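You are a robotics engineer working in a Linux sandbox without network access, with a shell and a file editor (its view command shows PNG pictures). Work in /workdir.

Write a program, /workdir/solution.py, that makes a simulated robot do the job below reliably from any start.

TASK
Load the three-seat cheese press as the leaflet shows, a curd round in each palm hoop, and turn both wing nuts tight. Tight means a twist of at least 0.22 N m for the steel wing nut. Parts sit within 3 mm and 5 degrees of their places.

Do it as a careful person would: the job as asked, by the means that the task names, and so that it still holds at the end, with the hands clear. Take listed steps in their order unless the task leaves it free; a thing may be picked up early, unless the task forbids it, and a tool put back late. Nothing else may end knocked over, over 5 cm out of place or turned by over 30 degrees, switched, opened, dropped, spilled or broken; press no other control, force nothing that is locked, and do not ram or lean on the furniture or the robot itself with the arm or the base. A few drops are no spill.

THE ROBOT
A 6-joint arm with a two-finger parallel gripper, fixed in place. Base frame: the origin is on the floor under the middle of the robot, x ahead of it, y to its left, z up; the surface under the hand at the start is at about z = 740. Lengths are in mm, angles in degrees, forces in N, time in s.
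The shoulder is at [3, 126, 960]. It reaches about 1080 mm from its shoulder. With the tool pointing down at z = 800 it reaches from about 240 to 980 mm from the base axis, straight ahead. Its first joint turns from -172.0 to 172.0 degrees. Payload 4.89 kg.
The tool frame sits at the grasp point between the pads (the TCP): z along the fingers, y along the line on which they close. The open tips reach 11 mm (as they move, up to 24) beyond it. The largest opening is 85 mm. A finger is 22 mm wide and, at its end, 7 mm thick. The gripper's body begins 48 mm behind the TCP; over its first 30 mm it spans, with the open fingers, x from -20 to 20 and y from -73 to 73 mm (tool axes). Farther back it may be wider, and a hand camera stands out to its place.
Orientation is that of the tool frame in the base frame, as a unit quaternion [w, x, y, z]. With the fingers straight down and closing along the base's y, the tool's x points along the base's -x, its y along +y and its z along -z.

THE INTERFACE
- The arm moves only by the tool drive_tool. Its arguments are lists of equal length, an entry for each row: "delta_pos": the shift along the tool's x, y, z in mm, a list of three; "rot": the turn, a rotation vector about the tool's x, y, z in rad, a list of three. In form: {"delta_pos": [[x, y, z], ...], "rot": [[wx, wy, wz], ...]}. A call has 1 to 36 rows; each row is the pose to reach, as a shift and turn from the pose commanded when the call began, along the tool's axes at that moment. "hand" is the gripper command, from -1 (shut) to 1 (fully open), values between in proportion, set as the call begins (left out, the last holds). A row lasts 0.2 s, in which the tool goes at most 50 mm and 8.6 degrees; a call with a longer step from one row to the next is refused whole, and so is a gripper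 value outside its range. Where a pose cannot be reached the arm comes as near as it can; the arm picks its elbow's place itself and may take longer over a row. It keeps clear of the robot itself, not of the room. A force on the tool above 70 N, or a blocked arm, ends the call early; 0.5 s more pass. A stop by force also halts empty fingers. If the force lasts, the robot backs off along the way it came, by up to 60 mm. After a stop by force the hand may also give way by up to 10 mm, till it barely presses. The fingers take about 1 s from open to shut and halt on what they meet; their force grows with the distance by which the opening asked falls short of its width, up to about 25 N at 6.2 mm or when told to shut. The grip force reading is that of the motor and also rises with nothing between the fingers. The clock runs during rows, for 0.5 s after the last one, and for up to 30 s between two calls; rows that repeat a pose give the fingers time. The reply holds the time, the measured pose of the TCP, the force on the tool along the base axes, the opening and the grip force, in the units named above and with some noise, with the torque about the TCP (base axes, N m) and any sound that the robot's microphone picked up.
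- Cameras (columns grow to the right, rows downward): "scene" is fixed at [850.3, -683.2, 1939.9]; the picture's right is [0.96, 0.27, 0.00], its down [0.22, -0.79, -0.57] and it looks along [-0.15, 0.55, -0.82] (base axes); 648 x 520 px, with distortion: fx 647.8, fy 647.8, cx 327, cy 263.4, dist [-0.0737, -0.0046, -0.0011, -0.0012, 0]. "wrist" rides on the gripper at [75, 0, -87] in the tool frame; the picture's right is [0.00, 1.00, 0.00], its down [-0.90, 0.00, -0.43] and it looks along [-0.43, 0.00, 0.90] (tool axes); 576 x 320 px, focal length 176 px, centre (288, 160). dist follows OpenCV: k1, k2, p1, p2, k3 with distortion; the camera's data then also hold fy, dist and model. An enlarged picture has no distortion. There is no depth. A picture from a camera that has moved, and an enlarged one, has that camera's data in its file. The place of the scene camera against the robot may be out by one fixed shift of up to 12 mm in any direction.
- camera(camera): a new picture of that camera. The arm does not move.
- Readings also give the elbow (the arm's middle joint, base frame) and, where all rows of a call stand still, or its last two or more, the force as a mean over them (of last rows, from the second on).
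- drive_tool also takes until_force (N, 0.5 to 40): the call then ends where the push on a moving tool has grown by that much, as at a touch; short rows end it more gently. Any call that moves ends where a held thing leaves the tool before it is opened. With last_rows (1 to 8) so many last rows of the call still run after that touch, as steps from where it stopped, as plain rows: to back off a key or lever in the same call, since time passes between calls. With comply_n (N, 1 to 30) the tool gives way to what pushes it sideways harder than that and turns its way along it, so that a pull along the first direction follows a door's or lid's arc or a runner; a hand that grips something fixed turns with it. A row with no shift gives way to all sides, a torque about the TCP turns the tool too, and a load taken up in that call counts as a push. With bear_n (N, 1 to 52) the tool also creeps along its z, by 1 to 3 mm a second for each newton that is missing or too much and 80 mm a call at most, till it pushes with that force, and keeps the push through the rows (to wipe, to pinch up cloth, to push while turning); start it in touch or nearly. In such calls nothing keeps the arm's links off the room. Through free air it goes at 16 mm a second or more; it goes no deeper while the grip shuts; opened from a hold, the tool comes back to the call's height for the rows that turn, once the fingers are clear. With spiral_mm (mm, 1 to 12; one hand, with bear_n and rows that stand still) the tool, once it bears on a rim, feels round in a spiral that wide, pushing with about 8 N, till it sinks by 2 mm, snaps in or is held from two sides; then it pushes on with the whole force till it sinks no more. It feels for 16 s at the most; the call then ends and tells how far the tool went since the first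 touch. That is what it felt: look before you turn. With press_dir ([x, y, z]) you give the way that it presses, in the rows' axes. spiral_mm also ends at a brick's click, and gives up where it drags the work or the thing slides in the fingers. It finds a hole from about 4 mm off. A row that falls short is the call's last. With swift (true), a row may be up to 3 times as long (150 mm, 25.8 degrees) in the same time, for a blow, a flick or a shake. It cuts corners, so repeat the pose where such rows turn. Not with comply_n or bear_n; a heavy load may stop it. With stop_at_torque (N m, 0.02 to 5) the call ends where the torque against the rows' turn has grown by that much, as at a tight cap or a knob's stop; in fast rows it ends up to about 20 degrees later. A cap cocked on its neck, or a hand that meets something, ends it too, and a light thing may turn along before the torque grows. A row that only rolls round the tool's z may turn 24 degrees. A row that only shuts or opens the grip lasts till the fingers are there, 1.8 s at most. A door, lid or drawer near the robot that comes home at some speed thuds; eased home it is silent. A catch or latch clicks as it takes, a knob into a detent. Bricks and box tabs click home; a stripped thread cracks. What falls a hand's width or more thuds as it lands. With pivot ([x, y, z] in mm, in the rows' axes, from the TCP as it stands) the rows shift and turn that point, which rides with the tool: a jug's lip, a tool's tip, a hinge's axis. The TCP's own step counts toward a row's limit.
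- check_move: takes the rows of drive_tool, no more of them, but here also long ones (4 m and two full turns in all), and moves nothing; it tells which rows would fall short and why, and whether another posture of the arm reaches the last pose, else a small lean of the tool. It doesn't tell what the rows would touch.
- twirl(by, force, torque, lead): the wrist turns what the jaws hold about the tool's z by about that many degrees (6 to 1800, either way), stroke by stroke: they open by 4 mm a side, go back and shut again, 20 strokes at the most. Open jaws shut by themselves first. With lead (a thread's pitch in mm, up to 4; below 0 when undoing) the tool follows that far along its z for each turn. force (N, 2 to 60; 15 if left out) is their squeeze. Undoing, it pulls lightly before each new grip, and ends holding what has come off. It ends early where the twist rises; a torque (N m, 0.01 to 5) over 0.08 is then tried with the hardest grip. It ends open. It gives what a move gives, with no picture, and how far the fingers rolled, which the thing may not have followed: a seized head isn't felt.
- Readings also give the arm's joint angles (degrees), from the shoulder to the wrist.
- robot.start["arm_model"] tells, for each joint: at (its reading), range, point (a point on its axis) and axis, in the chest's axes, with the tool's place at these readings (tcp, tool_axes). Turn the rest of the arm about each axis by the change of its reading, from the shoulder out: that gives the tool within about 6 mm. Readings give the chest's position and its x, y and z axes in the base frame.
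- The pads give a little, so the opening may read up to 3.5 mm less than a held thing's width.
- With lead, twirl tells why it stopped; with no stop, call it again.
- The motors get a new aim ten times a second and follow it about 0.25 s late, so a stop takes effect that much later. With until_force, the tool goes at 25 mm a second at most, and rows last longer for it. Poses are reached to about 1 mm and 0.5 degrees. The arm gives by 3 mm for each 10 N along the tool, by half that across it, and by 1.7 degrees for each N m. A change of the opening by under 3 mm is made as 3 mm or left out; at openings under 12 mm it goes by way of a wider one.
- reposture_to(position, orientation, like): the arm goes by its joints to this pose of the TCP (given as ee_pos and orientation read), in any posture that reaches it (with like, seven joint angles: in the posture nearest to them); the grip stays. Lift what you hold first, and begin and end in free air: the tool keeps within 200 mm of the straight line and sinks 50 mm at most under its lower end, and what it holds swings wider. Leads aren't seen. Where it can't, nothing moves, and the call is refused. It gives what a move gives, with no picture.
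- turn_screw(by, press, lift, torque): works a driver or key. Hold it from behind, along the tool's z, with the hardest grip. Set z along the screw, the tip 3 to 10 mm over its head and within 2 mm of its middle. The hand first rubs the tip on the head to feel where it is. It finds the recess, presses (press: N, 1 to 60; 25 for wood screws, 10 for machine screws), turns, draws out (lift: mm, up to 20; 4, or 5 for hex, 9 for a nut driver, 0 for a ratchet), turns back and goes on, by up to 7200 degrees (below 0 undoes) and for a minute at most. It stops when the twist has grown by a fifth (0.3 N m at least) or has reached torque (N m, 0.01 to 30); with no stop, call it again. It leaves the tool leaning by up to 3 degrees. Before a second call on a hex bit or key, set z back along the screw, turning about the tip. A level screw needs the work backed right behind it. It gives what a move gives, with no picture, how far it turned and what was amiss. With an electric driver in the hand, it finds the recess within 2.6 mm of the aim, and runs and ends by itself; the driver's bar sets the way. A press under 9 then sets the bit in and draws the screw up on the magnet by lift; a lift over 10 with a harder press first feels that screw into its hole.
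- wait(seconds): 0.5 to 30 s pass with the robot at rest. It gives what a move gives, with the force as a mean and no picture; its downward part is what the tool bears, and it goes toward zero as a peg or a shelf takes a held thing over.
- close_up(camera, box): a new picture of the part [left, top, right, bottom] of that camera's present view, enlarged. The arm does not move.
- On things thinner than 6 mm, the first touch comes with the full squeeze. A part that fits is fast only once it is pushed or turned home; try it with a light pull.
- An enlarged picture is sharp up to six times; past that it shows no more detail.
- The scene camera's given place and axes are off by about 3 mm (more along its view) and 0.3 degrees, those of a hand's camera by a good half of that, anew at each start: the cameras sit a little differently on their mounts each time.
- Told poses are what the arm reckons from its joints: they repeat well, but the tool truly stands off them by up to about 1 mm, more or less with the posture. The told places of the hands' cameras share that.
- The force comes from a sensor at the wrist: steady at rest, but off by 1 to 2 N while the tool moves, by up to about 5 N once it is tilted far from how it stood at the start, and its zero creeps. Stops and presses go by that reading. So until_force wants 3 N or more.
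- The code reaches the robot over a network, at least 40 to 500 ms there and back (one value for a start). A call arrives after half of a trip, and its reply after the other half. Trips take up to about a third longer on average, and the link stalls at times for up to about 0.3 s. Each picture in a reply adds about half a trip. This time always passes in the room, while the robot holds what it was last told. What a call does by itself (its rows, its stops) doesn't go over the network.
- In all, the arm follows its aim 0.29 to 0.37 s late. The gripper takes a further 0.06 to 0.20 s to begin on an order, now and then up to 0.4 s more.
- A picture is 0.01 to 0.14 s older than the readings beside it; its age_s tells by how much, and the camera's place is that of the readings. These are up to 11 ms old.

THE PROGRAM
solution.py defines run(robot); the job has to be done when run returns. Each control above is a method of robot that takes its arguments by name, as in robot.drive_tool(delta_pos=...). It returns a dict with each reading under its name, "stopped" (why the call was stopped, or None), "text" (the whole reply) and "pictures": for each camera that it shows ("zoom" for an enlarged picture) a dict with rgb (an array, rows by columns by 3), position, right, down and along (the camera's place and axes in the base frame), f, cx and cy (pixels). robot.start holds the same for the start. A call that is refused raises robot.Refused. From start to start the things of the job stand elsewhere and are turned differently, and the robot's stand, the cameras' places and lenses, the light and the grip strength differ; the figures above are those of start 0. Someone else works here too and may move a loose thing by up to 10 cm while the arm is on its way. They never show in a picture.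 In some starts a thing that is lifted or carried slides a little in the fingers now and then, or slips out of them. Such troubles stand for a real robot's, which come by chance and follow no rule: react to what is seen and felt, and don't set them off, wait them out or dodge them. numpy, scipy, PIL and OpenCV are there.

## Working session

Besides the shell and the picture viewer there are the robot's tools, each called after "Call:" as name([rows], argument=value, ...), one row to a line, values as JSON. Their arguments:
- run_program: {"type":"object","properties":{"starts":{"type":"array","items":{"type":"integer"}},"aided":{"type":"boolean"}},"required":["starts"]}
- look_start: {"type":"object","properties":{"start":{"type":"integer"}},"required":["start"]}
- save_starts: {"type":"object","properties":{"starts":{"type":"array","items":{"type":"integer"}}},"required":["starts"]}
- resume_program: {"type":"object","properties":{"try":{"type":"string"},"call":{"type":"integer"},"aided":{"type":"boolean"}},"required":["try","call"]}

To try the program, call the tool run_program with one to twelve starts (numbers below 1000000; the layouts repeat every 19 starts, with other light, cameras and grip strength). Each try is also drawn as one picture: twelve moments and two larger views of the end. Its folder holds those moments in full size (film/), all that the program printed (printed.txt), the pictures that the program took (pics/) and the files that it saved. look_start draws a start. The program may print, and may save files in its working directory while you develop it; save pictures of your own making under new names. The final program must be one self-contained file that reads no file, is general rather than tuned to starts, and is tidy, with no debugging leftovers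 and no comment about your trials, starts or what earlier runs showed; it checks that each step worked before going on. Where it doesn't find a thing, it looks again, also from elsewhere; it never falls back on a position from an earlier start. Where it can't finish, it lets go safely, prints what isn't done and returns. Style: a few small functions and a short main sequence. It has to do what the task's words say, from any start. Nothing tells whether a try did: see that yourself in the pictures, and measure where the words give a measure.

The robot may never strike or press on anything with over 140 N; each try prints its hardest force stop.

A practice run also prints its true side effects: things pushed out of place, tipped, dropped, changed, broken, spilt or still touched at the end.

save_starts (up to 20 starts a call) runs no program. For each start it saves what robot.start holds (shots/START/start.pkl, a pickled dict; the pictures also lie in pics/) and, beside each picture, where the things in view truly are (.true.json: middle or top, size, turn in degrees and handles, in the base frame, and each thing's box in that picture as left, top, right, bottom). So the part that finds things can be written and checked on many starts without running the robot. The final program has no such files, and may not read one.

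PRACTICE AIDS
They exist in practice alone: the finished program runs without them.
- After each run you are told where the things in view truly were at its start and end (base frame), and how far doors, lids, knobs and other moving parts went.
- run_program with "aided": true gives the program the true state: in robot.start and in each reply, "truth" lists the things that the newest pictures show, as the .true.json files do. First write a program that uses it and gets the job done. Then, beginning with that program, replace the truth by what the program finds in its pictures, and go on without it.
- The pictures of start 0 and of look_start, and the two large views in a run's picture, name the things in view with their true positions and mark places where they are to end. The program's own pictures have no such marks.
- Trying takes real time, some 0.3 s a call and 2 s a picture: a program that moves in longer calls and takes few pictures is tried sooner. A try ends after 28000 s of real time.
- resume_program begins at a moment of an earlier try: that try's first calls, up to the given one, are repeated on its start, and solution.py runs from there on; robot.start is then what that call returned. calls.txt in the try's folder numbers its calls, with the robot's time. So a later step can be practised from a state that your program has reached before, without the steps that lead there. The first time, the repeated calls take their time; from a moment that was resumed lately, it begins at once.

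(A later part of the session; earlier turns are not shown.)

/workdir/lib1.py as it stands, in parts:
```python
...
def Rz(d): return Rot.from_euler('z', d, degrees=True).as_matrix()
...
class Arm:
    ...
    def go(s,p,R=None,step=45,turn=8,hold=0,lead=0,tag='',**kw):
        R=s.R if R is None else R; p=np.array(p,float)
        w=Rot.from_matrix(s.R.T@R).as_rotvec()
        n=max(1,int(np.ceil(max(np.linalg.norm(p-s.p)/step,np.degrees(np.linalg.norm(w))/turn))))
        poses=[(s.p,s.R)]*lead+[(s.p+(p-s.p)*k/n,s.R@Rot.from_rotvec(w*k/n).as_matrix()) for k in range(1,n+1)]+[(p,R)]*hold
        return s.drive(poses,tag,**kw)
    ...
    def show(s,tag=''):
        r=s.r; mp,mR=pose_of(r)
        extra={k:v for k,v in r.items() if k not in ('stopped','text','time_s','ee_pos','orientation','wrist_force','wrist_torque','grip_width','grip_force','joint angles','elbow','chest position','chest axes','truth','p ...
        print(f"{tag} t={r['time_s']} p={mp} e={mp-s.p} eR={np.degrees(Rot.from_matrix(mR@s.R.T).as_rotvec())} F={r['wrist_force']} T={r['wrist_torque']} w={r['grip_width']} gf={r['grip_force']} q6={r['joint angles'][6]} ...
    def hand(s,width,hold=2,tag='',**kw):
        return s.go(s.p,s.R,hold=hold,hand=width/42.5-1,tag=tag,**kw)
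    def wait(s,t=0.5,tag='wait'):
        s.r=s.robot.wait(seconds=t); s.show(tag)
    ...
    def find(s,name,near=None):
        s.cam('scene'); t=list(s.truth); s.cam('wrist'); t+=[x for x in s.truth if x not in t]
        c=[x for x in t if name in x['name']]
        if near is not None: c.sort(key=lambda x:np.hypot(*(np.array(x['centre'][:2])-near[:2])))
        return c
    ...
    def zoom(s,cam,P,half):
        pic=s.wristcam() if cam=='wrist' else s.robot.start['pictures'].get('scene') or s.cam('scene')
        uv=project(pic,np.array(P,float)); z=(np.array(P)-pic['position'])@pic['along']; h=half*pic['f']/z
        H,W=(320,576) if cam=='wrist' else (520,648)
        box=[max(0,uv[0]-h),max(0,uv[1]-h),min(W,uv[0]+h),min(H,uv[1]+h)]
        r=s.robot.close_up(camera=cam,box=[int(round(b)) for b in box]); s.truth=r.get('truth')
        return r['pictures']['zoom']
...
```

View /workdir/tmp/a.png

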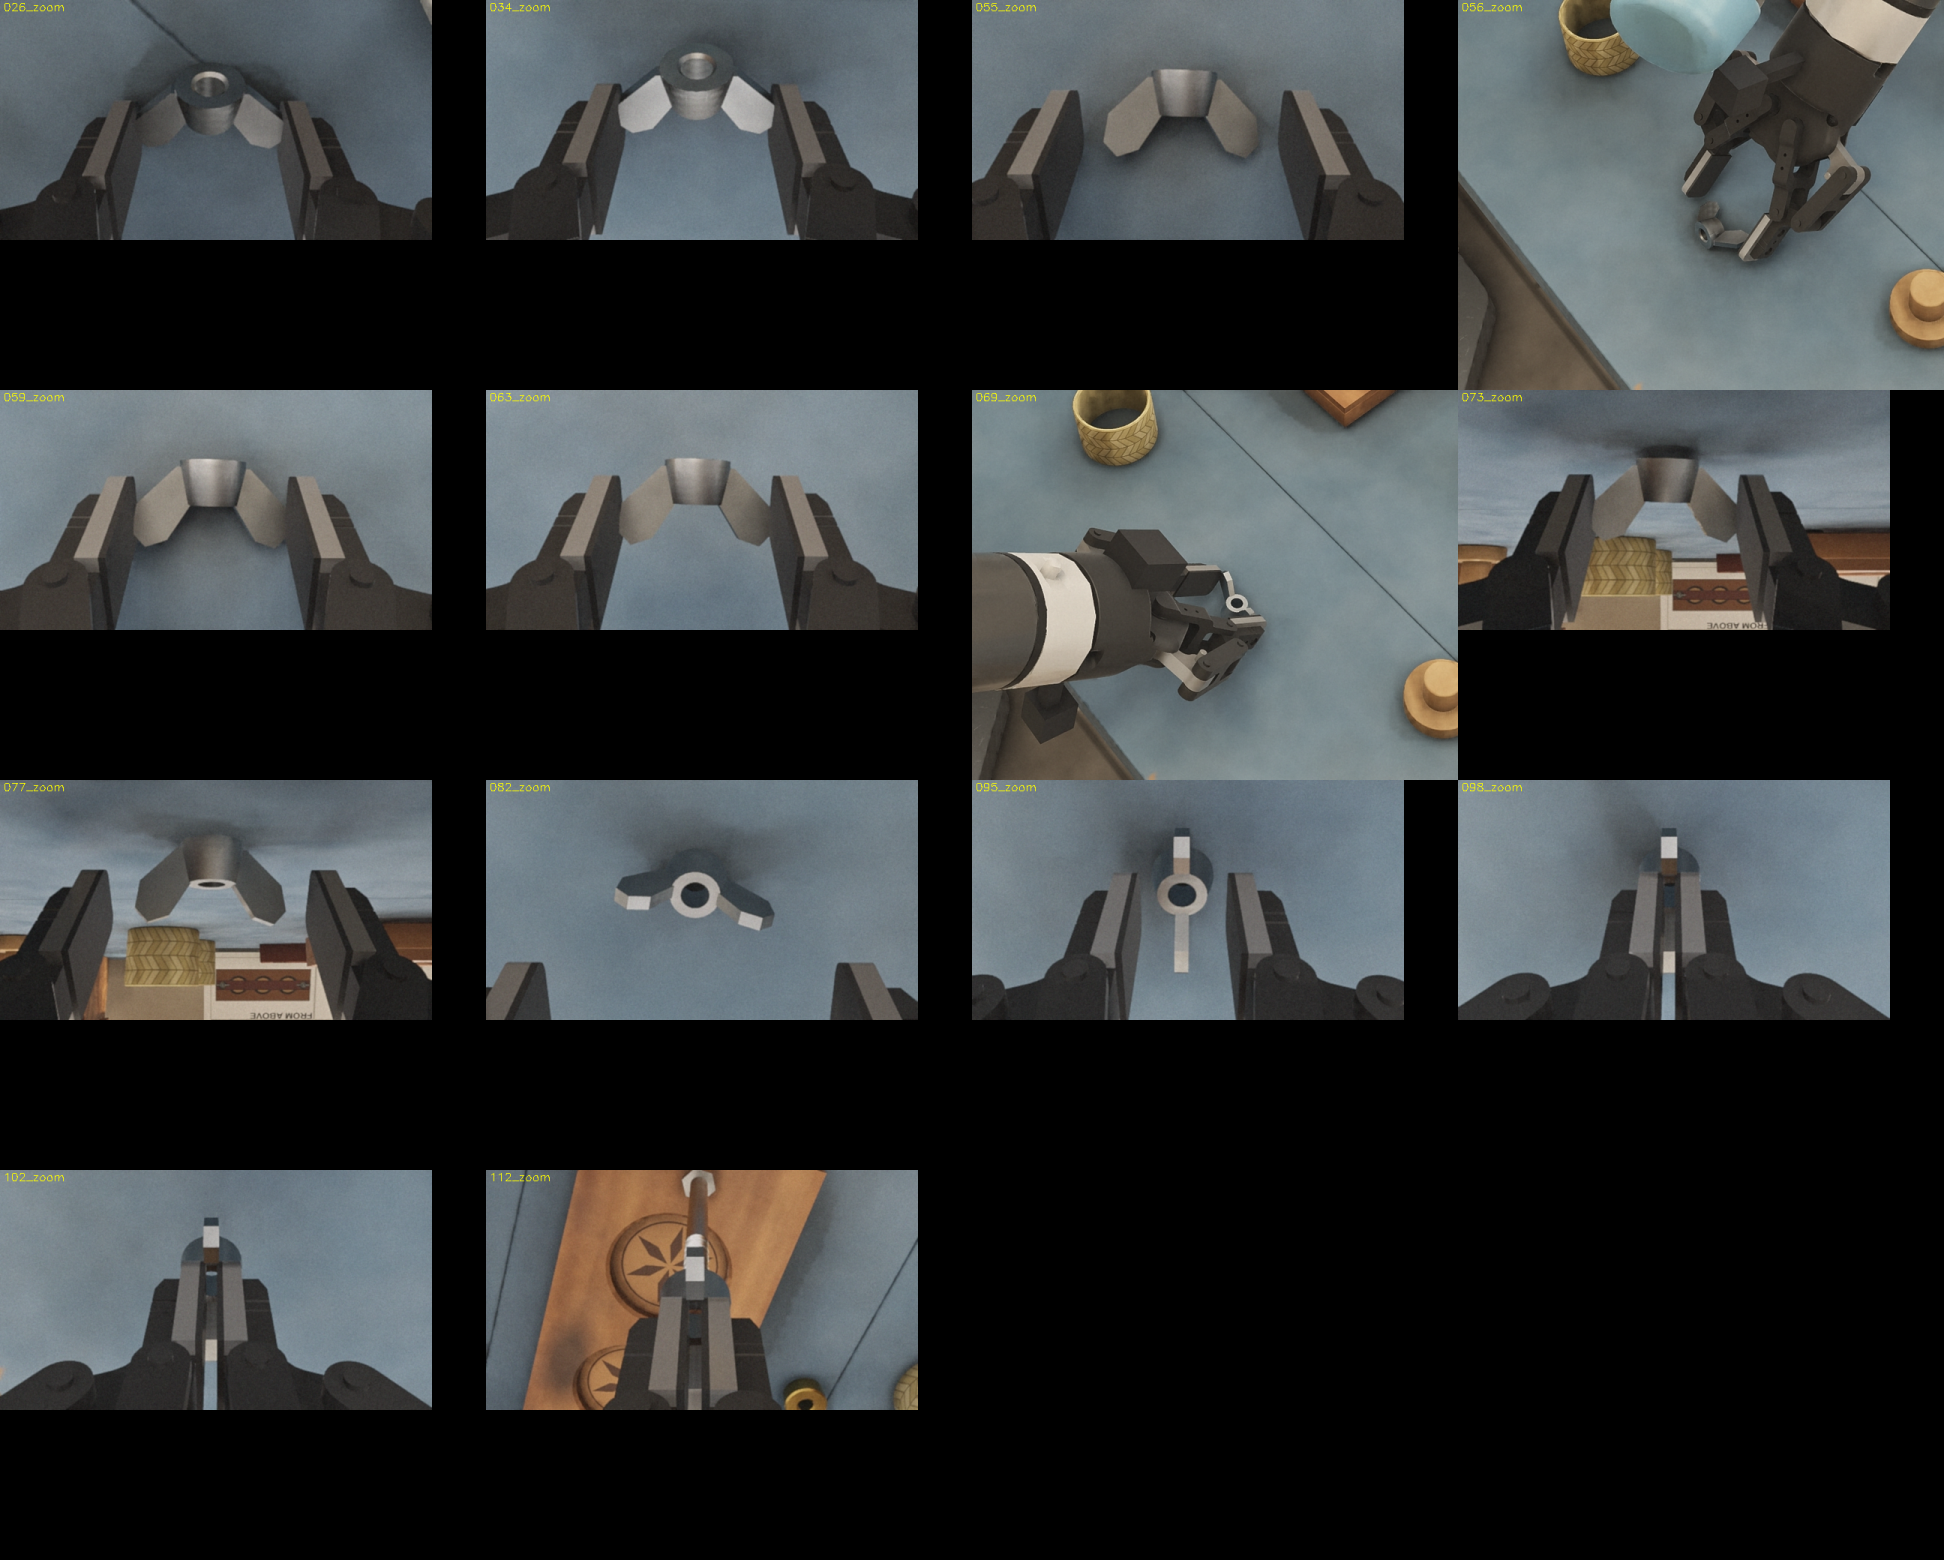

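```bash
cd /workdir; ls; cat lib1.py; cat e5.py; ls runs runs/008_start7; tail -20 runs/008_start7/calls.txt
```

```text
e1.py
e2.py
e3.py
e4.py
e5.py
geo1.py
geo2.py
geo3.py
geo4.py
lib0.py
lib1.py
mont.py
ortho.py
pics
runs
shots
solution.py
start0
tmp
import numpy as np, cv2, time, pickle
from scipy.spatial.transform import Rotation as Rot
np.set_printoptions(precision=2, suppress=True, linewidth=200)
DOWN = np.diag([-1., 1., -1.])
UP=np.array([0,0,1.])
def Rz(d): return Rot.from_euler('z', d, degrees=True).as_matrix()
def Ry(d): return Rot.from_euler('y', d, degrees=True).as_matrix()
def att(yaw, tilt=0): return Rz(yaw) @ Ry(-tilt) @ DOWN   # tilt>0: fingers point away from the camera side, camera goes low
def tip(w): return 11+np.sqrt(57.15**2-(w/2-4.9)**2)-43
def pose_of(r):
    w,x,y,z = r['orientation']
    return np.array(r['ee_pos'],float), Rot.from_quat([x,y,z,w]).as_matrix()
def wrap(a): return (a+180)%360-180
def q1_of(p): 
    d=np.array(p[:2])-[60,0]; return np.degrees(np.arctan2(d[1],d[0])-np.arcsin(127/np.hypot(*d)))
def yaw_of(R): return np.degrees(np.arctan2(-R[0,1],R[1,1]))
class Arm:
    def __init__(s, robot):
        s.robot=robot; s.r=robot.start; s.p,s.R=pose_of(s.r); s.truth=robot.start.get('truth'); s.quiet=False
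    def drive(s,poses,tag='',keep=False,**kw):
        d=[(s.R.T@(np.array(p,float)-s.p)).tolist() for p,R in poses]; w=[Rot.from_matrix(s.R.T@R).as_rotvec().tolist() for p,R in poses]
        r=s.r=s.robot.drive_tool(delta_pos=d,rot=w,**kw)
        s.p,s.R=np.array(poses[-1][0],float),poses[-1][1]
        if tag or r['stopped']: s.show(tag)
        if r['stopped'] or not keep: s.p,s.R=pose_of(r)
        return r
    def go(s,p,R=None,step=45,turn=8,hold=0,lead=0,tag='',**kw):
        R=s.R if R is None else R; p=np.array(p,float)
        w=Rot.from_matrix(s.R.T@R).as_rotvec()
        n=max(1,int(np.ceil(max(np.linalg.norm(p-s.p)/step,np.degrees(np.linalg.norm(w))/turn))))
        poses=[(s.p,s.R)]*lead+[(s.p+(p-s.p)*k/n,s.R@Rot.from_rotvec(w*k/n).as_matrix()) for k in range(1,n+1)]+[(p,R)]*hold
        return s.drive(poses,tag,**kw)
    def travel(s,p,R,z=930,tag=''):
        if s.p[2]<z-5: s.go([s.p[0],s.p[1],z])
        q=s.r['joint angles']; y0=yaw_of(s.R); q6=wrap(q1_of(p)-yaw_of(R)); 
        dy=wrap(q1_of(p)-q[0])-(q6-q[6])
        dy=dy+wrap(yaw_of(R)-y0-dy)
        if abs(dy)>150: s.go((s.p+[p[0],p[1],s.p[2]])/2,Rz(dy/2)@s.R)
        s.go([p[0],p[1],max(z,p[2])],R)
        s.settle(p,R,tag)
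    def settle(s,p,R,tag=''):
        for k in range(4):
            s.go(p,R)
            if np.linalg.norm(s.p-p)<0.45 and np.degrees(Rot.from_matrix(s.R.T@R).magnitude())<0.2: break
        if tag: print(tag,'settled',k,s.p-p,np.degrees(Rot.from_matrix(s.R@R.T).as_rotvec()))
    def show(s,tag=''):
        r=s.r; mp,mR=pose_of(r)
        extra={k:v for k,v in r.items() if k not in ('stopped','text','time_s','ee_pos','orientation','wrist_force','wrist_torque','grip_width','grip_force','joint angles','elbow','chest position','chest axes','truth','pictures') and not k.startswith('joints allow')}
        print(f"{tag} t={r['time_s']} p={mp} e={mp-s.p} eR={np.degrees(Rot.from_matrix(mR@s.R.T).as_rotvec())} F={r['wrist_force']} T={r['wrist_torque']} w={r['grip_width']} gf={r['grip_force']} q6={r['joint angles'][6]} {(r['stopped'] or '')[:70]} {extra or ''}")
    def hand(s,width,hold=2,tag='',**kw):
        return s.go(s.p,s.R,hold=hold,hand=width/42.5-1,tag=tag,**kw)
    def wait(s,t=0.5,tag='wait'):
        s.r=s.robot.wait(seconds=t); s.show(tag)
    def cam(s,name):
        r=s.robot.camera(camera=name); s.truth=r.get('truth'); return r['pictures'][name]
    def find(s,name,near=None):
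        s.cam('scene'); t=list(s.truth); s.cam('wrist'); t+=[x for x in s.truth if x not in t]
        c=[x for x in t if name in x['name']]
        if near is not None: c.sort(key=lambda x:np.hypot(*(np.array(x['centre'][:2])-near[:2])))
        return c
    def wristcam(s):
        p,R=pose_of(s.r); return dict(position=p+R@[75,0,-87],right=R[:,1],down=R@[-.9026,0,-.4305],along=R@[-.4305,0,.9026],f=176.2,cx=288,cy=160)
    def zoom(s,cam,P,half):
        pic=s.wristcam() if cam=='wrist' else s.robot.start['pictures'].get('scene') or s.cam('scene')
        uv=project(pic,np.array(P,float)); z=(np.array(P)-pic['position'])@pic['along']; h=half*pic['f']/z
        H,W=(320,576) if cam=='wrist' else (520,648)
        box=[max(0,uv[0]-h),max(0,uv[1]-h),min(W,uv[0]+h),min(H,uv[1]+h)]
        r=s.robot.close_up(camera=cam,box=[int(round(b)) for b in box]); s.truth=r.get('truth')
        return r['pictures']['zoom']
def project(c,P):
    d=P-c['position']; z=d@c['along']; x=d@c['right']/z; y=d@c['down']/z
    if 'dist' in c:
        k1,k2,p1,p2,k3=c['dist']; r2=x*x+y*y; g=1+k1*r2+k2*r2**2+k3*r2**3
        x,y=x*g+2*p1*x*y+p2*(r2+2*x*x), y*g+p1*(r2+2*y*y)+2*p2*x*y
    return np.stack([c['cx']+c['f']*x,c['cy']+c.get('fy',c['f'])*y],-1)
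def nut(a,P): 
    t=a.find('nut',np.array(P))[0]; print('   nut',t['centre'],t['yaw'],t['tilt']); return t,np.array(t['centre'])
def run(robot):
    a=Arm(robot)
    for k in range(2):
        t,P=nut(a,[608,-16]); a.travel([P[0],P[1],830],att(t['yaw']-90),z=900 if k==0 else 830)
    hd=t['yaw']-90; h=Rz(hd)@[1,0,0]; pin=P+7*h
    a.hand(58)
    T=np.r_[pin[:2],741.2+tip(46)]
    a.settle(T+[0,0,8],att(hd)); a.go(T,step=2,until_force=3,tag='down')
    a.hand(0,hold=6,tag='pinch'); a.zoom('wrist',P,35)
    a.travel([300,-560,T[2]+10],att(0)); a.zoom('wrist',a.p-[0,0,20],35); nut(a,a.p)
    a.go([300,-560,T[2]-3],step=1,until_force=3,tag='lay'); a.hand(58); a.go(a.p+[0,0,50])
    t,P=nut(a,a.p)
    hd=t['yaw']-90; h=Rz(hd)@[1,0,0]; pin=P+7*h; pin[2]=745.2
    R=att(hd,-45)
    corner=np.array([-11,0,tip(46)])
    T=np.r_[pin[:2],741.0]-R@corner
    a.go(T+[0,0,40],R); a.settle(T+[0,0,8],R); a.go(T-[0,0,4],R,step=1,until_force=3,tag=f'touch {T}')
    T[2]=a.p[2]+(tip(46)-tip(58))*.707+0.7; a.settle(T,R); T=a.p.copy()
    a.zoom('wrist',P,35); a.zoom('scene',P+[0,0,40],130)
    a.hand(0,hold=6,tag='pinch'); a.zoom('wrist',P,35)
    a.go(a.p+[0,0,50],tag='lift'); nut(a,P); a.zoom('wrist',P+[0,0,50],35)
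    R2=att(hd,45); g=R.T@(pin-T)
    T2=np.r_[pin[:2],740+21.7]-R2@g
    a.go(T2+[0,0,50],R2,tag='rot'); a.go(T2+[0,0,6],R2); nut(a,P); a.zoom('scene',P+[0,0,40],130)
    a.go(T2-[0,0,4],R2,step=1,until_force=3,tag='set'); nut(a,P); a.zoom('wrist',P+[0,0,10],35)
    a.hand(60,hold=4,tag='open'); nut(a,P); a.zoom('wrist',P+[0,0,10],35)
    a.go(a.p+[0,0,60]); a.go(np.r_[P[:2],830],att(hd)); t,P=nut(a,P); a.zoom('wrist',P,35)
    if t['tilt']: return
    yaw=wrap(t['yaw']*2)/2; yaw=yaw-180 if yaw>0 else yaw
    a.go(a.p,att(yaw)); a.hand(25)
    T=np.r_[P[:2],740+14.8+tip(5)]
    a.settle(T+[0,0,20],att(yaw)); a.settle(T,att(yaw)); a.zoom('wrist',P,35)
    a.hand(0,hold=6,tag='grip'); a.zoom('wrist',P,35); off=a.R.T@(np.r_[P[:2],740]-a.p); print(off)
    a.go(a.p+[0,0,30],tag='up'); nut(a,P); a.zoom('wrist',P+[0,0,30],35)
    S=np.array([516.3,-458.2,869.3]); R=att(q1_of(S)+165)
    a.travel(S+[0,0,8]-R@off,R,z=940,tag='over'); a.zoom('wrist',S,35); nut(a,S)
runs:
002_start7
003_start1
004_start7
005_start7
006_start7
007_start7
008_start7

runs/008_start7:
calls.txt
film
film.png
pics
printed.txt
solution.py
79 92.2 s drive_tool
80 93.3 s drive_tool
81 94.3 s drive_tool
82 94.5 s close_up
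83 97.5 s drive_tool
84 97.7 s close_up
85 98.9 s drive_tool
86 99.1 s camera
87 99.5 s camera
88 99.8 s close_up
89 101.4 s drive_tool
90 105.0 s drive_tool
91 108.7 s drive_tool
92 109.8 s drive_tool
93 110.8 s drive_tool
94 111.9 s drive_tool
95 112.9 s drive_tool
96 113.2 s close_up
97 113.5 s camera
98 113.9 s camera
```

View /workdir/start0/pics/000_scene.png

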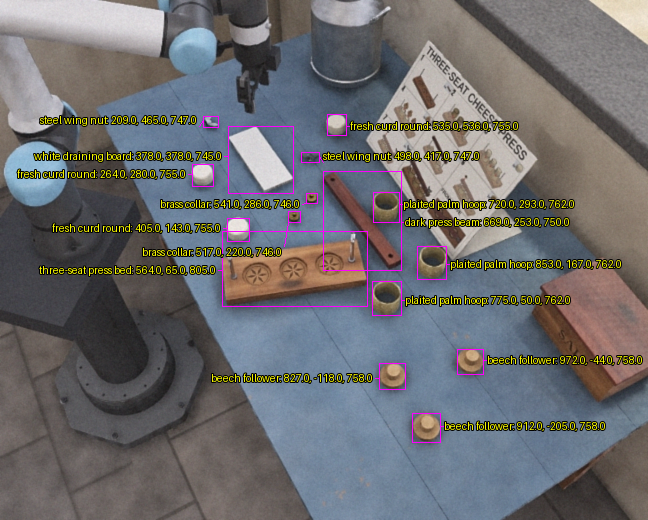

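```bash
cd /workdir; tail -8 runs/008_start7/printed.txt | cut -c1-400; cat > e6.py <<'EOF'
def nut(a,P): 
    t=a.find('nut',np.array(P))[0]; print('   nut',t['centre'],t['yaw'],t['tilt']); return t,np.array(t['centre'])
def run(robot):
    a=Arm(robot)
    off=np.array([-0.54,-0.26,40.4]); S=np.array([516.3,-458.2,869.3])
    a.show('start'); nut(a,S)
    a.go(a.p-[0,0,16],step=1,until_force=4,tag='touch'); nut(a,S); a.zoom('wrist',S,35)
    for k in range(6):
        R=Rz(-55)@a.R; p=np.r_[S[:2],a.p[2]]-np.r_[(R@off)[:2],0]
        a.go(p,R,turn=12,bear_n=5,stop_at_torque=0.3,tag=f'turn{k}'); nut(a,S)
    a.zoom('wrist',S,35)
    a.go(a.p+[0,0,4],step=1,until_force=5,tag='pull'); nut(a,S)
    a.wait()
    a.hand(56,hold=4,tag='open'); nut(a,S); a.zoom('wrist',S,35)
EOF
cat lib1.py e6.py > solution.py
```

```text
   nut [295.0, -559.0, 753.0] 79.0 0
   nut [295.0, -559.0, 753.0] 79.0 0
grip t=97.5 p=[ 295.4 -558.7  780.4] e=[ 0.  -0.1  0. ] eR=[0. 0. 0.] F=[0.0, -0.4, -0.1] T=[0.05, 0.01, 0.01] w=4.1 gf=39.7 q6=21.0  {'mean force': [-0.13, -0.36, 0.01]}
[-0.54 -0.26 40.4 ]
up t=98.9 p=[ 295.5 -558.6  809.9] e=[ 0.1  0.1 -0.5] eR=[-0.09 -0.07 -0.  ] F=[0.1, -0.4, -0.7] T=[0.06, 0.03, 0.0] w=4.1 gf=40.4 q6=21.0  
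   nut [295.0, -559.0, 782.0] 79.0 1
over settled 3 [-0.02 -0.11 -0.1 ] [-0.11 -0.35  0.41]
   nut [516.0, -458.0, 890.0] -71.0 1
```

Call:
resume_program(try="008_start7", call=98, aided=true)

```text
start 7: the program ran to its end; ended at 143 s after 33 calls; force stops 0; side effects: none; picture: runs/009_start7/film.png
truly, at the start (base frame, mm): three-seat press bed middle [514.0, -328.0, 805.0], turned -89.0 degrees; plaited palm hoop middle [325.0, -369.0, 762.0], turned 128.0 degrees; fresh curd round middle [493.0, -30.0, 765.0], turned -149.0 degrees; beech follower middle [361.0, -699.0, 758.0], turned 66.0 degrees; plaited palm hoop middle [636.0, -592.0, 762.0], turned 151.0 degrees; fresh curd round middle [691.0, -95.0, 755.0], turned -6.0 degrees; beech follower middle [565.0, -832.0, 758.0], turned -178.0 degrees; plaited palm hoop middle [532.0, -604.0, 762.0], turned 146.0 degrees; fresh curd round middle [293.0, -42.0, 755.0], turned -94.0 degrees; beech follower middle [583.0, -746.0, 758.0], turned -137.0 degrees; dark press beam middle [660.0, -363.0, 750.0], turned -82.0 degrees; brass collar middle [407.0, -340.0, 746.0], turned 80.0 degrees; brass collar middle [360.0, -94.0, 746.0], turned 161.0 degrees; steel wing nut middle [357.0, -28.0, 747.0], turned -82.0 degrees; steel wing nut middle [608.0, -16.0, 747.0], turned 135.0 degrees; press leaflet middle [829.0, -370.0, 873.0], turned -91.0 degrees
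truly, at the end (base frame, mm): three-seat press bed middle [514.0, -329.0, 805.0], turned -89.0 degrees; plaited palm hoop middle [325.0, -369.0, 762.0], turned 128.0 degrees; fresh curd round middle [493.0, -30.0, 765.0], turned -149.0 degrees; beech follower middle [361.0, -699.0, 758.0], turned 66.0 degrees; plaited palm hoop middle [636.0, -592.0, 762.0], turned 151.0 degrees; fresh curd round middle [691.0, -95.0, 755.0], turned -6.0 degrees; beech follower middle [565.0, -832.0, 758.0], turned -178.0 degrees; plaited palm hoop middle [532.0, -604.0, 762.0], turned 146.0 degrees; fresh curd round middle [293.0, -42.0, 755.0], turned -94.0 degrees; beech follower middle [583.0, -746.0, 758.0], turned -137.0 degrees; dark press beam middle [660.0, -363.0, 750.0], turned -82.0 degrees; brass collar middle [407.0, -340.0, 746.0], turned 80.0 degrees; brass collar middle [360.0, -94.0, 746.0], turned 161.0 degrees; steel wing nut middle [357.0, -28.0, 747.0], turned -82.0 degrees; steel wing nut middle [518.0, -459.0, 877.0], turned -41.0 degrees; press leaflet middle [829.0, -370.0, 873.0], turned -91.0 degrees
axis': [[0.0, 0.0, 1.0], [0.8446, 0.5353, 0.0], [0.0, 0.0, 0.0], [0.8446, 0.5353, 0.0], [-0.8446, -0.5353, 0.0], [-0.5353, 0.8446, -0.0003], [0.0002, -0.0002, -1.0]], 'slides': [False, False, False, False, False, False, False], 'tcp': [456.2, -374.8, 106.3], 'tool_axes': [[-1.0, 0.0005, -0.0002], [0.0005, 1.0, -0.0002], [0.0002, -0.0002, -1.0]]}}
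   nut [516.0, -458.0, 890.0] -71.0 1
touch t=118.1 p=[ 515.8 -458.7  906. ] e=[-0.2  0.1  4.5] eR=[0. 0. 0.] F=[-1.0, -0.5, -0.2] T=[0.07, -0.1, 0.02] w=4.1 gf=40.1 q6=-166.1 stopped in row 13: the force on the tool changed by as much as was ask {'stopped in row 13': "the force on the tool changed by as much as was asked; the commanded pose now lies on the row's line, as far along as the tool got"}
   nut [516.0, -458.0, 878.0] -71.0 0
turn0 t=121.0 p=[ 515.5 -458.6  905.8] e=[-0.19 -0.36 -0.2 ] eR=[-0.06 -0.1  -0.07] F=[-0.6, 0.3, 4.2] T=[0.1, 0.01, 0.04] w=4.1 gf=40.5 q6=-111.0  
   nut [516.0, -458.0, 878.0] -126.0 0
turn1 t=123.6 p=[ 515.6 -458.2  905.6] e=[-0.32 -0.56 -0.2 ] eR=[ 0.18  0.13 -0.16] F=[-2.4, -1.2, 4.4] T=[0.05, -0.2, 0.04] w=4.1 gf=40.0 q6=-55.7  
   nut [516.0, -458.0, 878.0] 179.0 0
turn2 t=126.2 p=[ 516.3 -457.9  905.5] e=[-0.19 -0.18 -0.1 ] eR=[-0.34  0.49 -0.2 ] F=[-4.4, -0.8, 5.0] T=[0.07, 0.07, 0.04] w=4.1 gf=39.6 q6=-0.3  
   nut [516.0, -458.0, 878.0] 124.0 0
turn3 t=128.8 p=[ 516.9 -458.2  905.3] e=[-0.3   0.03 -0.2 ] eR=[-0.02 -0.1   0.11] F=[-5.7, -0.3, 3.5] T=[-0.13, 0.11, 0.02] w=4.1 gf=40.4 q6=54.4  
   nut [516.0, -458.0, 878.0] 69.0 0
turn4 t=131.4 p=[ 516.2 -458.5  904.9] e=[-0.56  0.38 -0.4 ] eR=[ 0.16 -0.05 -0.21] F=[-5.4, 1.0, 4.5] T=[0.02, 0.2, 0.04] w=4.1 gf=39.6 q6=109.1  
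   nut [516.0, -458.0, 877.0] 14.0 0
turn5 t=134.6 p=[ 516.  -458.6  904.7] e=[ 0.11  0.4  -0.2 ] eR=[-0.06  0.07  0.19] F=[-4.7, 1.2, 3.8] T=[0.02, 0.02, 0.03] w=4.1 gf=40.5 q6=163.9  
   nut [516.0, -458.0, 877.0] -41.0 0
pull t=137.3 p=[ 517.6 -458.9  905.1] e=[ 1.6 -0.3 -3.6] eR=[-0.    0.    0.04] F=[-1.4, -1.5, -5.2] T=[0.03, -0.08, 0.02] w=4.1 gf=40.2 q6=163.9  
   nut [517.0, -458.0, 878.0] -41.0 0
wait t=139.2 p=[ 517.7 -458.8  905.3] e=[0.1 0.1 0.2] eR=[ 0.07 -0.15  0.11] F=[-0.8, -0.6, -5.2] T=[0.03, -0.04, 0.03] w=4.1 gf=40.0 q6=163.8  {'mean force': [-1.0, -0.6, -5.52]}
open t=142.3 p=[ 517.9 -459.1  905.3] e=[ 0.3 -0.2  0.2] eR=[ 0.07 -0.15  0.11] F=[-0.5, 0.0, -0.5] T=[0.01, -0.07, 0.02] w=56.8 gf=0.0 q6=163.8  {'mean force': [-0.45, -0.37, -0.52]}
   nut [518.0, -459.0, 877.0] -41.0 0
```

```bash
cd /workdir; df -h . | tail -1; ls runs/008_start7/pics | head -8; cat runs/008_start7/pics/*zoom*.json | head -c 900; echo; python3 - <<'EOF'
import pickle, numpy as np, json, glob
np.set_printoptions(precision=1, suppress=True, linewidth=200)
for n in range(19):
    s=pickle.load(open(f'shots/{n}/start.pkl','rb'))
    m=s['arm_model']
    if n==0: print(m); print(s.keys())
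    t=json.load(open(glob.glob(f'shots/{n}/pics/*scene.true.json')[0]))
    if n==0: print(t if not isinstance(t,list) else t[:3])
    L=t if isinstance(t,list) else t['things']
    print(n, s['ee_pos'], s['chest position'], m['point'][0], m['point'][1], len(L), s['pictures']['scene']['position'])
EOF
```

```text
/dev/vda        252G  1.6G   80G   2% /
000_scene.json
000_scene.png
000_wrist.json
000_wrist.png
001_scene.json
001_scene.png
002_wrist.json
002_wrist.png
{"position": [560.0, -64.0, 851.7], "right": [-0.7097, 0.7045, -0.0013], "down": [0.6357, 0.6411, 0.43], "along": [0.3038, 0.3043, -0.9028], "f": 558.2, "cx": 286.4, "cy": 85.5, "age_s": 0.096}{"position": [225.2, -559.3, 862.2], "right": [0.0031, 1.0, -0.0033], "down": [0.906, -0.0015, 0.4232], "along": [0.4232, -0.0043, -0.906], "f": 587.3, "cx": 288.0, "cy": 60.0, "age_s": 0.117}{"position": [315.9, -559.7, 879.4], "right": [0.0166, 0.9999, 0.0004], "down": [0.9417, -0.0154, -0.3361], "along": [-0.336, 0.0059, -0.9418], "f": 599.8, "cx": 286.3, "cy": 61.3, "age_s": 0.109}{"position": [53.7, -981.2, 1572.9], "right": [0.7503, -0.6611, 0.0], "down": [-0.4952, -0.5619, -0.6626], "along": [0.4381, 0.4971, -0.749], "f": 1771.3, "cx": 521.9, "cy": -68.1, "age_s": 0.108}{"position": [316.8, -558.6, 879.7], "right": [0.0161, 0.9999, -0.0042], "down": [0.9403, -0.0166, -0.3399], "along": [-0.3
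{'at': [24.3, -2.21, 0.0, 110.38, 108.05, 89.9, 24.38], 'range': [[-170.0, 170.0], [-95.0, 112.0], [0.0, 0.0], [2.0, 164.0], [-66.0, 273.0], [-170.0, 170.0], [-175.0, 175.0]], 'point': [[60.0, 0.0, 0.0], [3.2, 125.8, 0.0], [3.2, 125.8, 0.0], [42.2, -0.4, 424.7], [381.6, 152.9, 302.4], [329.4, 268.7, 302.4], [420.3, 309.9, 202.2]], 'axis': [[0.0, 0.0, 1.0], [-0.4116, 0.9114, 0.0], [0.0, 0.0, 0.0], [-0.4116, 0.9114, 0.0], [0.4116, -0.9114, 0.0], [-0.9114, -0.4116, 0.0021], [-0.0027, 0.0008, -1.0]], 'slides': [False, False, False, False, False, False, False], 'tcp': [419.9, 310.0, 60.2], 'tool_axes': [[-1.0, 0.0014, 0.0027], [0.0014, 1.0, 0.0008], [-0.0027, 0.0008, -1.0]]}
dict_keys(['stopped', 'text', 'time_s', 'ee_pos', 'orientation', 'wrist_force', 'wrist_torque', 'grip_width', 'grip_force', 'joint angles', 'elbow', 'chest position', 'chest axes', 'pictures', 'arm_model'])
{'time_s': 0.0, 'things': [{'name': 'three-seat press bed', 'centre': [564.0, 65.0, 805.0], 'size': [304.0, 110.0, 130.0], 'yaw': -155.0, 'tilt': 0, 'foot_top_z': [740.0, 869.0], 'box': [222, 231, 367, 306]}, {'name': 'plaited palm hoop', 'centre': [720.0, 293.0, 762.0], 'size': [59.0, 59.0, 44.0], 'yaw': 138.0, 'tilt': 0, 'foot_top_z': [740.0, 784.0], 'box': [373, 192, 399, 222]}, {'name': 'fresh curd round', 'centre': [264.0, 280.0, 755.0], 'size': [50.0, 50.0, 30.0], 'yaw': 142.0, 'tilt': 0, 'foot_top_z': [740.0, 770.0], 'box': [192, 164, 213, 186]}, {'name': 'beech follower', 'centre': [912.0, -205.0, 758.0], 'size': [51.0, 51.0, 36.0], 'yaw': 68.0, 'tilt': 0, 'foot_top_z': [740.0, 776.0], 'box': [412, 413, 440, 442]}, {'name': 'plaited palm hoop', 'centre': [853.0, 167.0, 762.0], 'size': [59.0, 59.0, 44.0], 'yaw': -34.0, 'tilt': 0, 'foot_top_z': [740.0, 784.0], 'box': [417, 246, 446, 279]}, {'name':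 'fresh curd round', 'centre': [535.0, 536.0, 755.0], 'size': [50.0, 50.0, 30.0], 'yaw': -145.0, 'tilt': 0, 'foot_top_z': [740.0, 770.0], 'box': [327, 114, 346, 135]}, {'name': 'beech follower', 'centre': [827.0, -118.0, 758.0], 'size': [51.0, 51.0, 36.0], 'yaw': 99.0, 'tilt': 0, 'foot_top_z': [740.0, 776.0], 'box': [379, 363, 405, 389]}, {'name': 'plaited palm hoop', 'centre': [775.0, 50.0, 762.0], 'size': [59.0, 59.0, 44.0], 'yaw': 120.0, 'tilt': 0, 'foot_top_z': [740.0, 784.0], 'box': [372, 281, 401, 315]}, {'name': 'fresh curd round', 'centre': [405.0, 143.0, 755.0], 'size': [50.0, 50.0, 30.0], 'yaw': 108.0, 'tilt': 0, 'foot_top_z': [740.0, 770.0], 'box': [227, 218, 249, 241]}, {'name': 'beech follower', 'centre': [972.0, -44.0, 758.0], 'size': [51.0, 51.0, 36.0], 'yaw': -36.0, 'tilt': 0, 'foot_top_z': [740.0, 776.0], 'box': [457, 349, 483, 374]}, {'name': 'dark press beam', 'centre': [669.0, 253.0, 750.0], 'size': [300.0, 32.0, 20.0], 'yaw': -45.0, 'tilt': 0, 'foot_top_z': [740.0, 760.0], 'box': [323, 171, 401, 270]}, {'name': 'brass collar', 'centre': [541.0, 286.0, 746.0], 'size': [26.0, 26.0, 12.0], 'yaw': -31.0, 'tilt': 0, 'foot_top_z': [740.0, 752.0], 'box': [306, 193, 317, 203]}, {'name': 'brass collar', 'centre': [517.0, 220.0, 746.0], 'size': [26.0, 26.0, 12.0], 'yaw': 95.0, 'tilt': 0, 'foot_top_z': [740.0, 752.0], 'box': [288, 211, 300, 222]}, {'name': 'steel wing nut', 'centre': [209.0, 465.0, 747.0], 'size': [46.0, 20.0, 25.0], 'yaw': 142.0, 'tilt': 103, 'foot_top_z': [735.0, 760.0], 'box': [203, 116, 218, 127]}, {'name': 'steel wing nut', 'centre': [498.0, 417.0, 747.0], 'size': [46.0, 20.0, 25.0], 'yaw': -166.0, 'tilt': 103, 'foot_top_z': [735.0, 760.0], 'box': [301, 152, 319, 162]}, {'name': 'white draining board', 'centre': [378.0, 378.0, 745.0], 'size':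 [210.0, 80.0, 10.0], 'yaw': -45.0, 'tilt': 0, 'foot_top_z': [740.0, 750.0], 'box': [228, 126, 293, 193]}]}
0 [420.1, 309.9, 1020.4] [-0.0, -0.1, 960.0] [60.0, 0.0, 0.0] [3.2, 125.8, 0.0] 16 [ 850.3 -683.2 1939.9]
1 [531.7, -144.2, 1056.8] [-0.2, 0.1, 959.9] [60.0, 0.0, 0.0] [134.7, 116.0, 0.0] 15 [-305.1  378.9 1399.4]
2 [409.1, 425.4, 1075.1] [0.0, -0.1, 960.2] [60.0, 0.0, 0.0] [-22.1, 110.9, 0.0] 16 [ 788.9 -635.4 2021. ]
3 [555.0, 192.9, 1055.2] [-0.1, -0.1, 960.0] [60.0, 0.0, 0.0] [43.9, 137.1, 0.0] 16 [ 872.8 -638.3 1507.2]
4 [399.1, 336.5, 1019.5] [-0.1, -0.1, 959.9] [60.0, 0.0, 0.0] [-5.7, 121.3, 0.0] 16 [ 519.1 -460.9 1661.2]
5 [472.2, -250.8, 1067.9] [0.2, 0.1, 960.0] [60.0, 0.0, 0.0] [161.7, 93.2, 0.0] 16 [ 144.3 -837.2 1583.2]
6 [357.4, -462.2, 1086.3] [0.0, -0.0, 959.9] [60.0, 0.0, 0.0] [190.8, 44.1, 0.0] 15 [ 282.5  488.  1644.8]
7 [456.3, -374.9, 1066.2] [0.1, 0.0, 960.0] [60.0, 0.0, 0.0] [176.6, 73.9, 0.0] 16 [  53.7 -981.2 1572.9]
8 [385.4, 204.4, 1000.2] [0.0, 0.0, 960.0] [60.0, 0.0, 0.0] [32.0, 135.1, 0.0] 15 [-838.5  244.1 1642.6]
9 [557.4, -9.6, 1089.0] [-0.2, 0.0, 960.0] [60.0, 0.0, 0.0] [99.7, 132.2, 0.0] 15 [ 215.2  577.7 1614.4]
10 [578.2, 267.2, 1049.4] [0.1, -0.2, 960.0] [60.0, 0.0, 0.0] [26.7, 133.9, 0.0] 16 [ 828.2 -501.4 1626.6]
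11 [347.4, 374.6, 1043.6] [-0.0, 0.1, 960.1] [60.0, 0.0, 0.0] [-21.1, 111.6, 0.0] 16 [ 986.1 -754.4 1797.6]
12 [394.4, -179.0, 1069.8] [0.0, 0.1, 960.0] [60.0, 0.0, 0.0] [163.8, 90.9, 0.0] 15 [ 977.8 -934.1 1617.8]
13 [476.7, -414.8, 1020.0] [-0.1, -0.0, 959.8] [60.0, 0.0, 0.0] [177.1, 73.1, 0.0] 15 [ 128.6  575.4 1452.5]
14 [609.2, -133.3, 1072.2] [0.0, -0.0, 960.0] [60.0, 0.0, 0.0] [123.3, 122.6, 0.0] 15 [-133.2  406.1 1533.6]
15 [515.5, 219.8, 994.9] [-0.0, -0.1, 959.9] [60.0, 0.0, 0.0] [35.2, 135.7, 0.0] 16 [-224.9  384.3 1469.5]
16 [571.0, -236.6, 1005.2] [0.1, -0.0, 959.9] [60.0, 0.0, 0.0] [146.1, 107.8, 0.0] 16 [  228.2 -1015.8  1570.5]
17 [353.0, -308.5, 1024.1] [-0.1, -0.1, 960.1] [60.0, 0.0, 0.0] [185.0, 58.6, 0.0] 15 [  157.4 -1056.5  1853.7]
18 [254.0, 439.2, 1082.1] [-0.1, 0.0, 960.2] [60.0, 0.0, 0.0] [-45.7, 88.7, 0.0] 15 [-507.2   69.8 1418. ]
```

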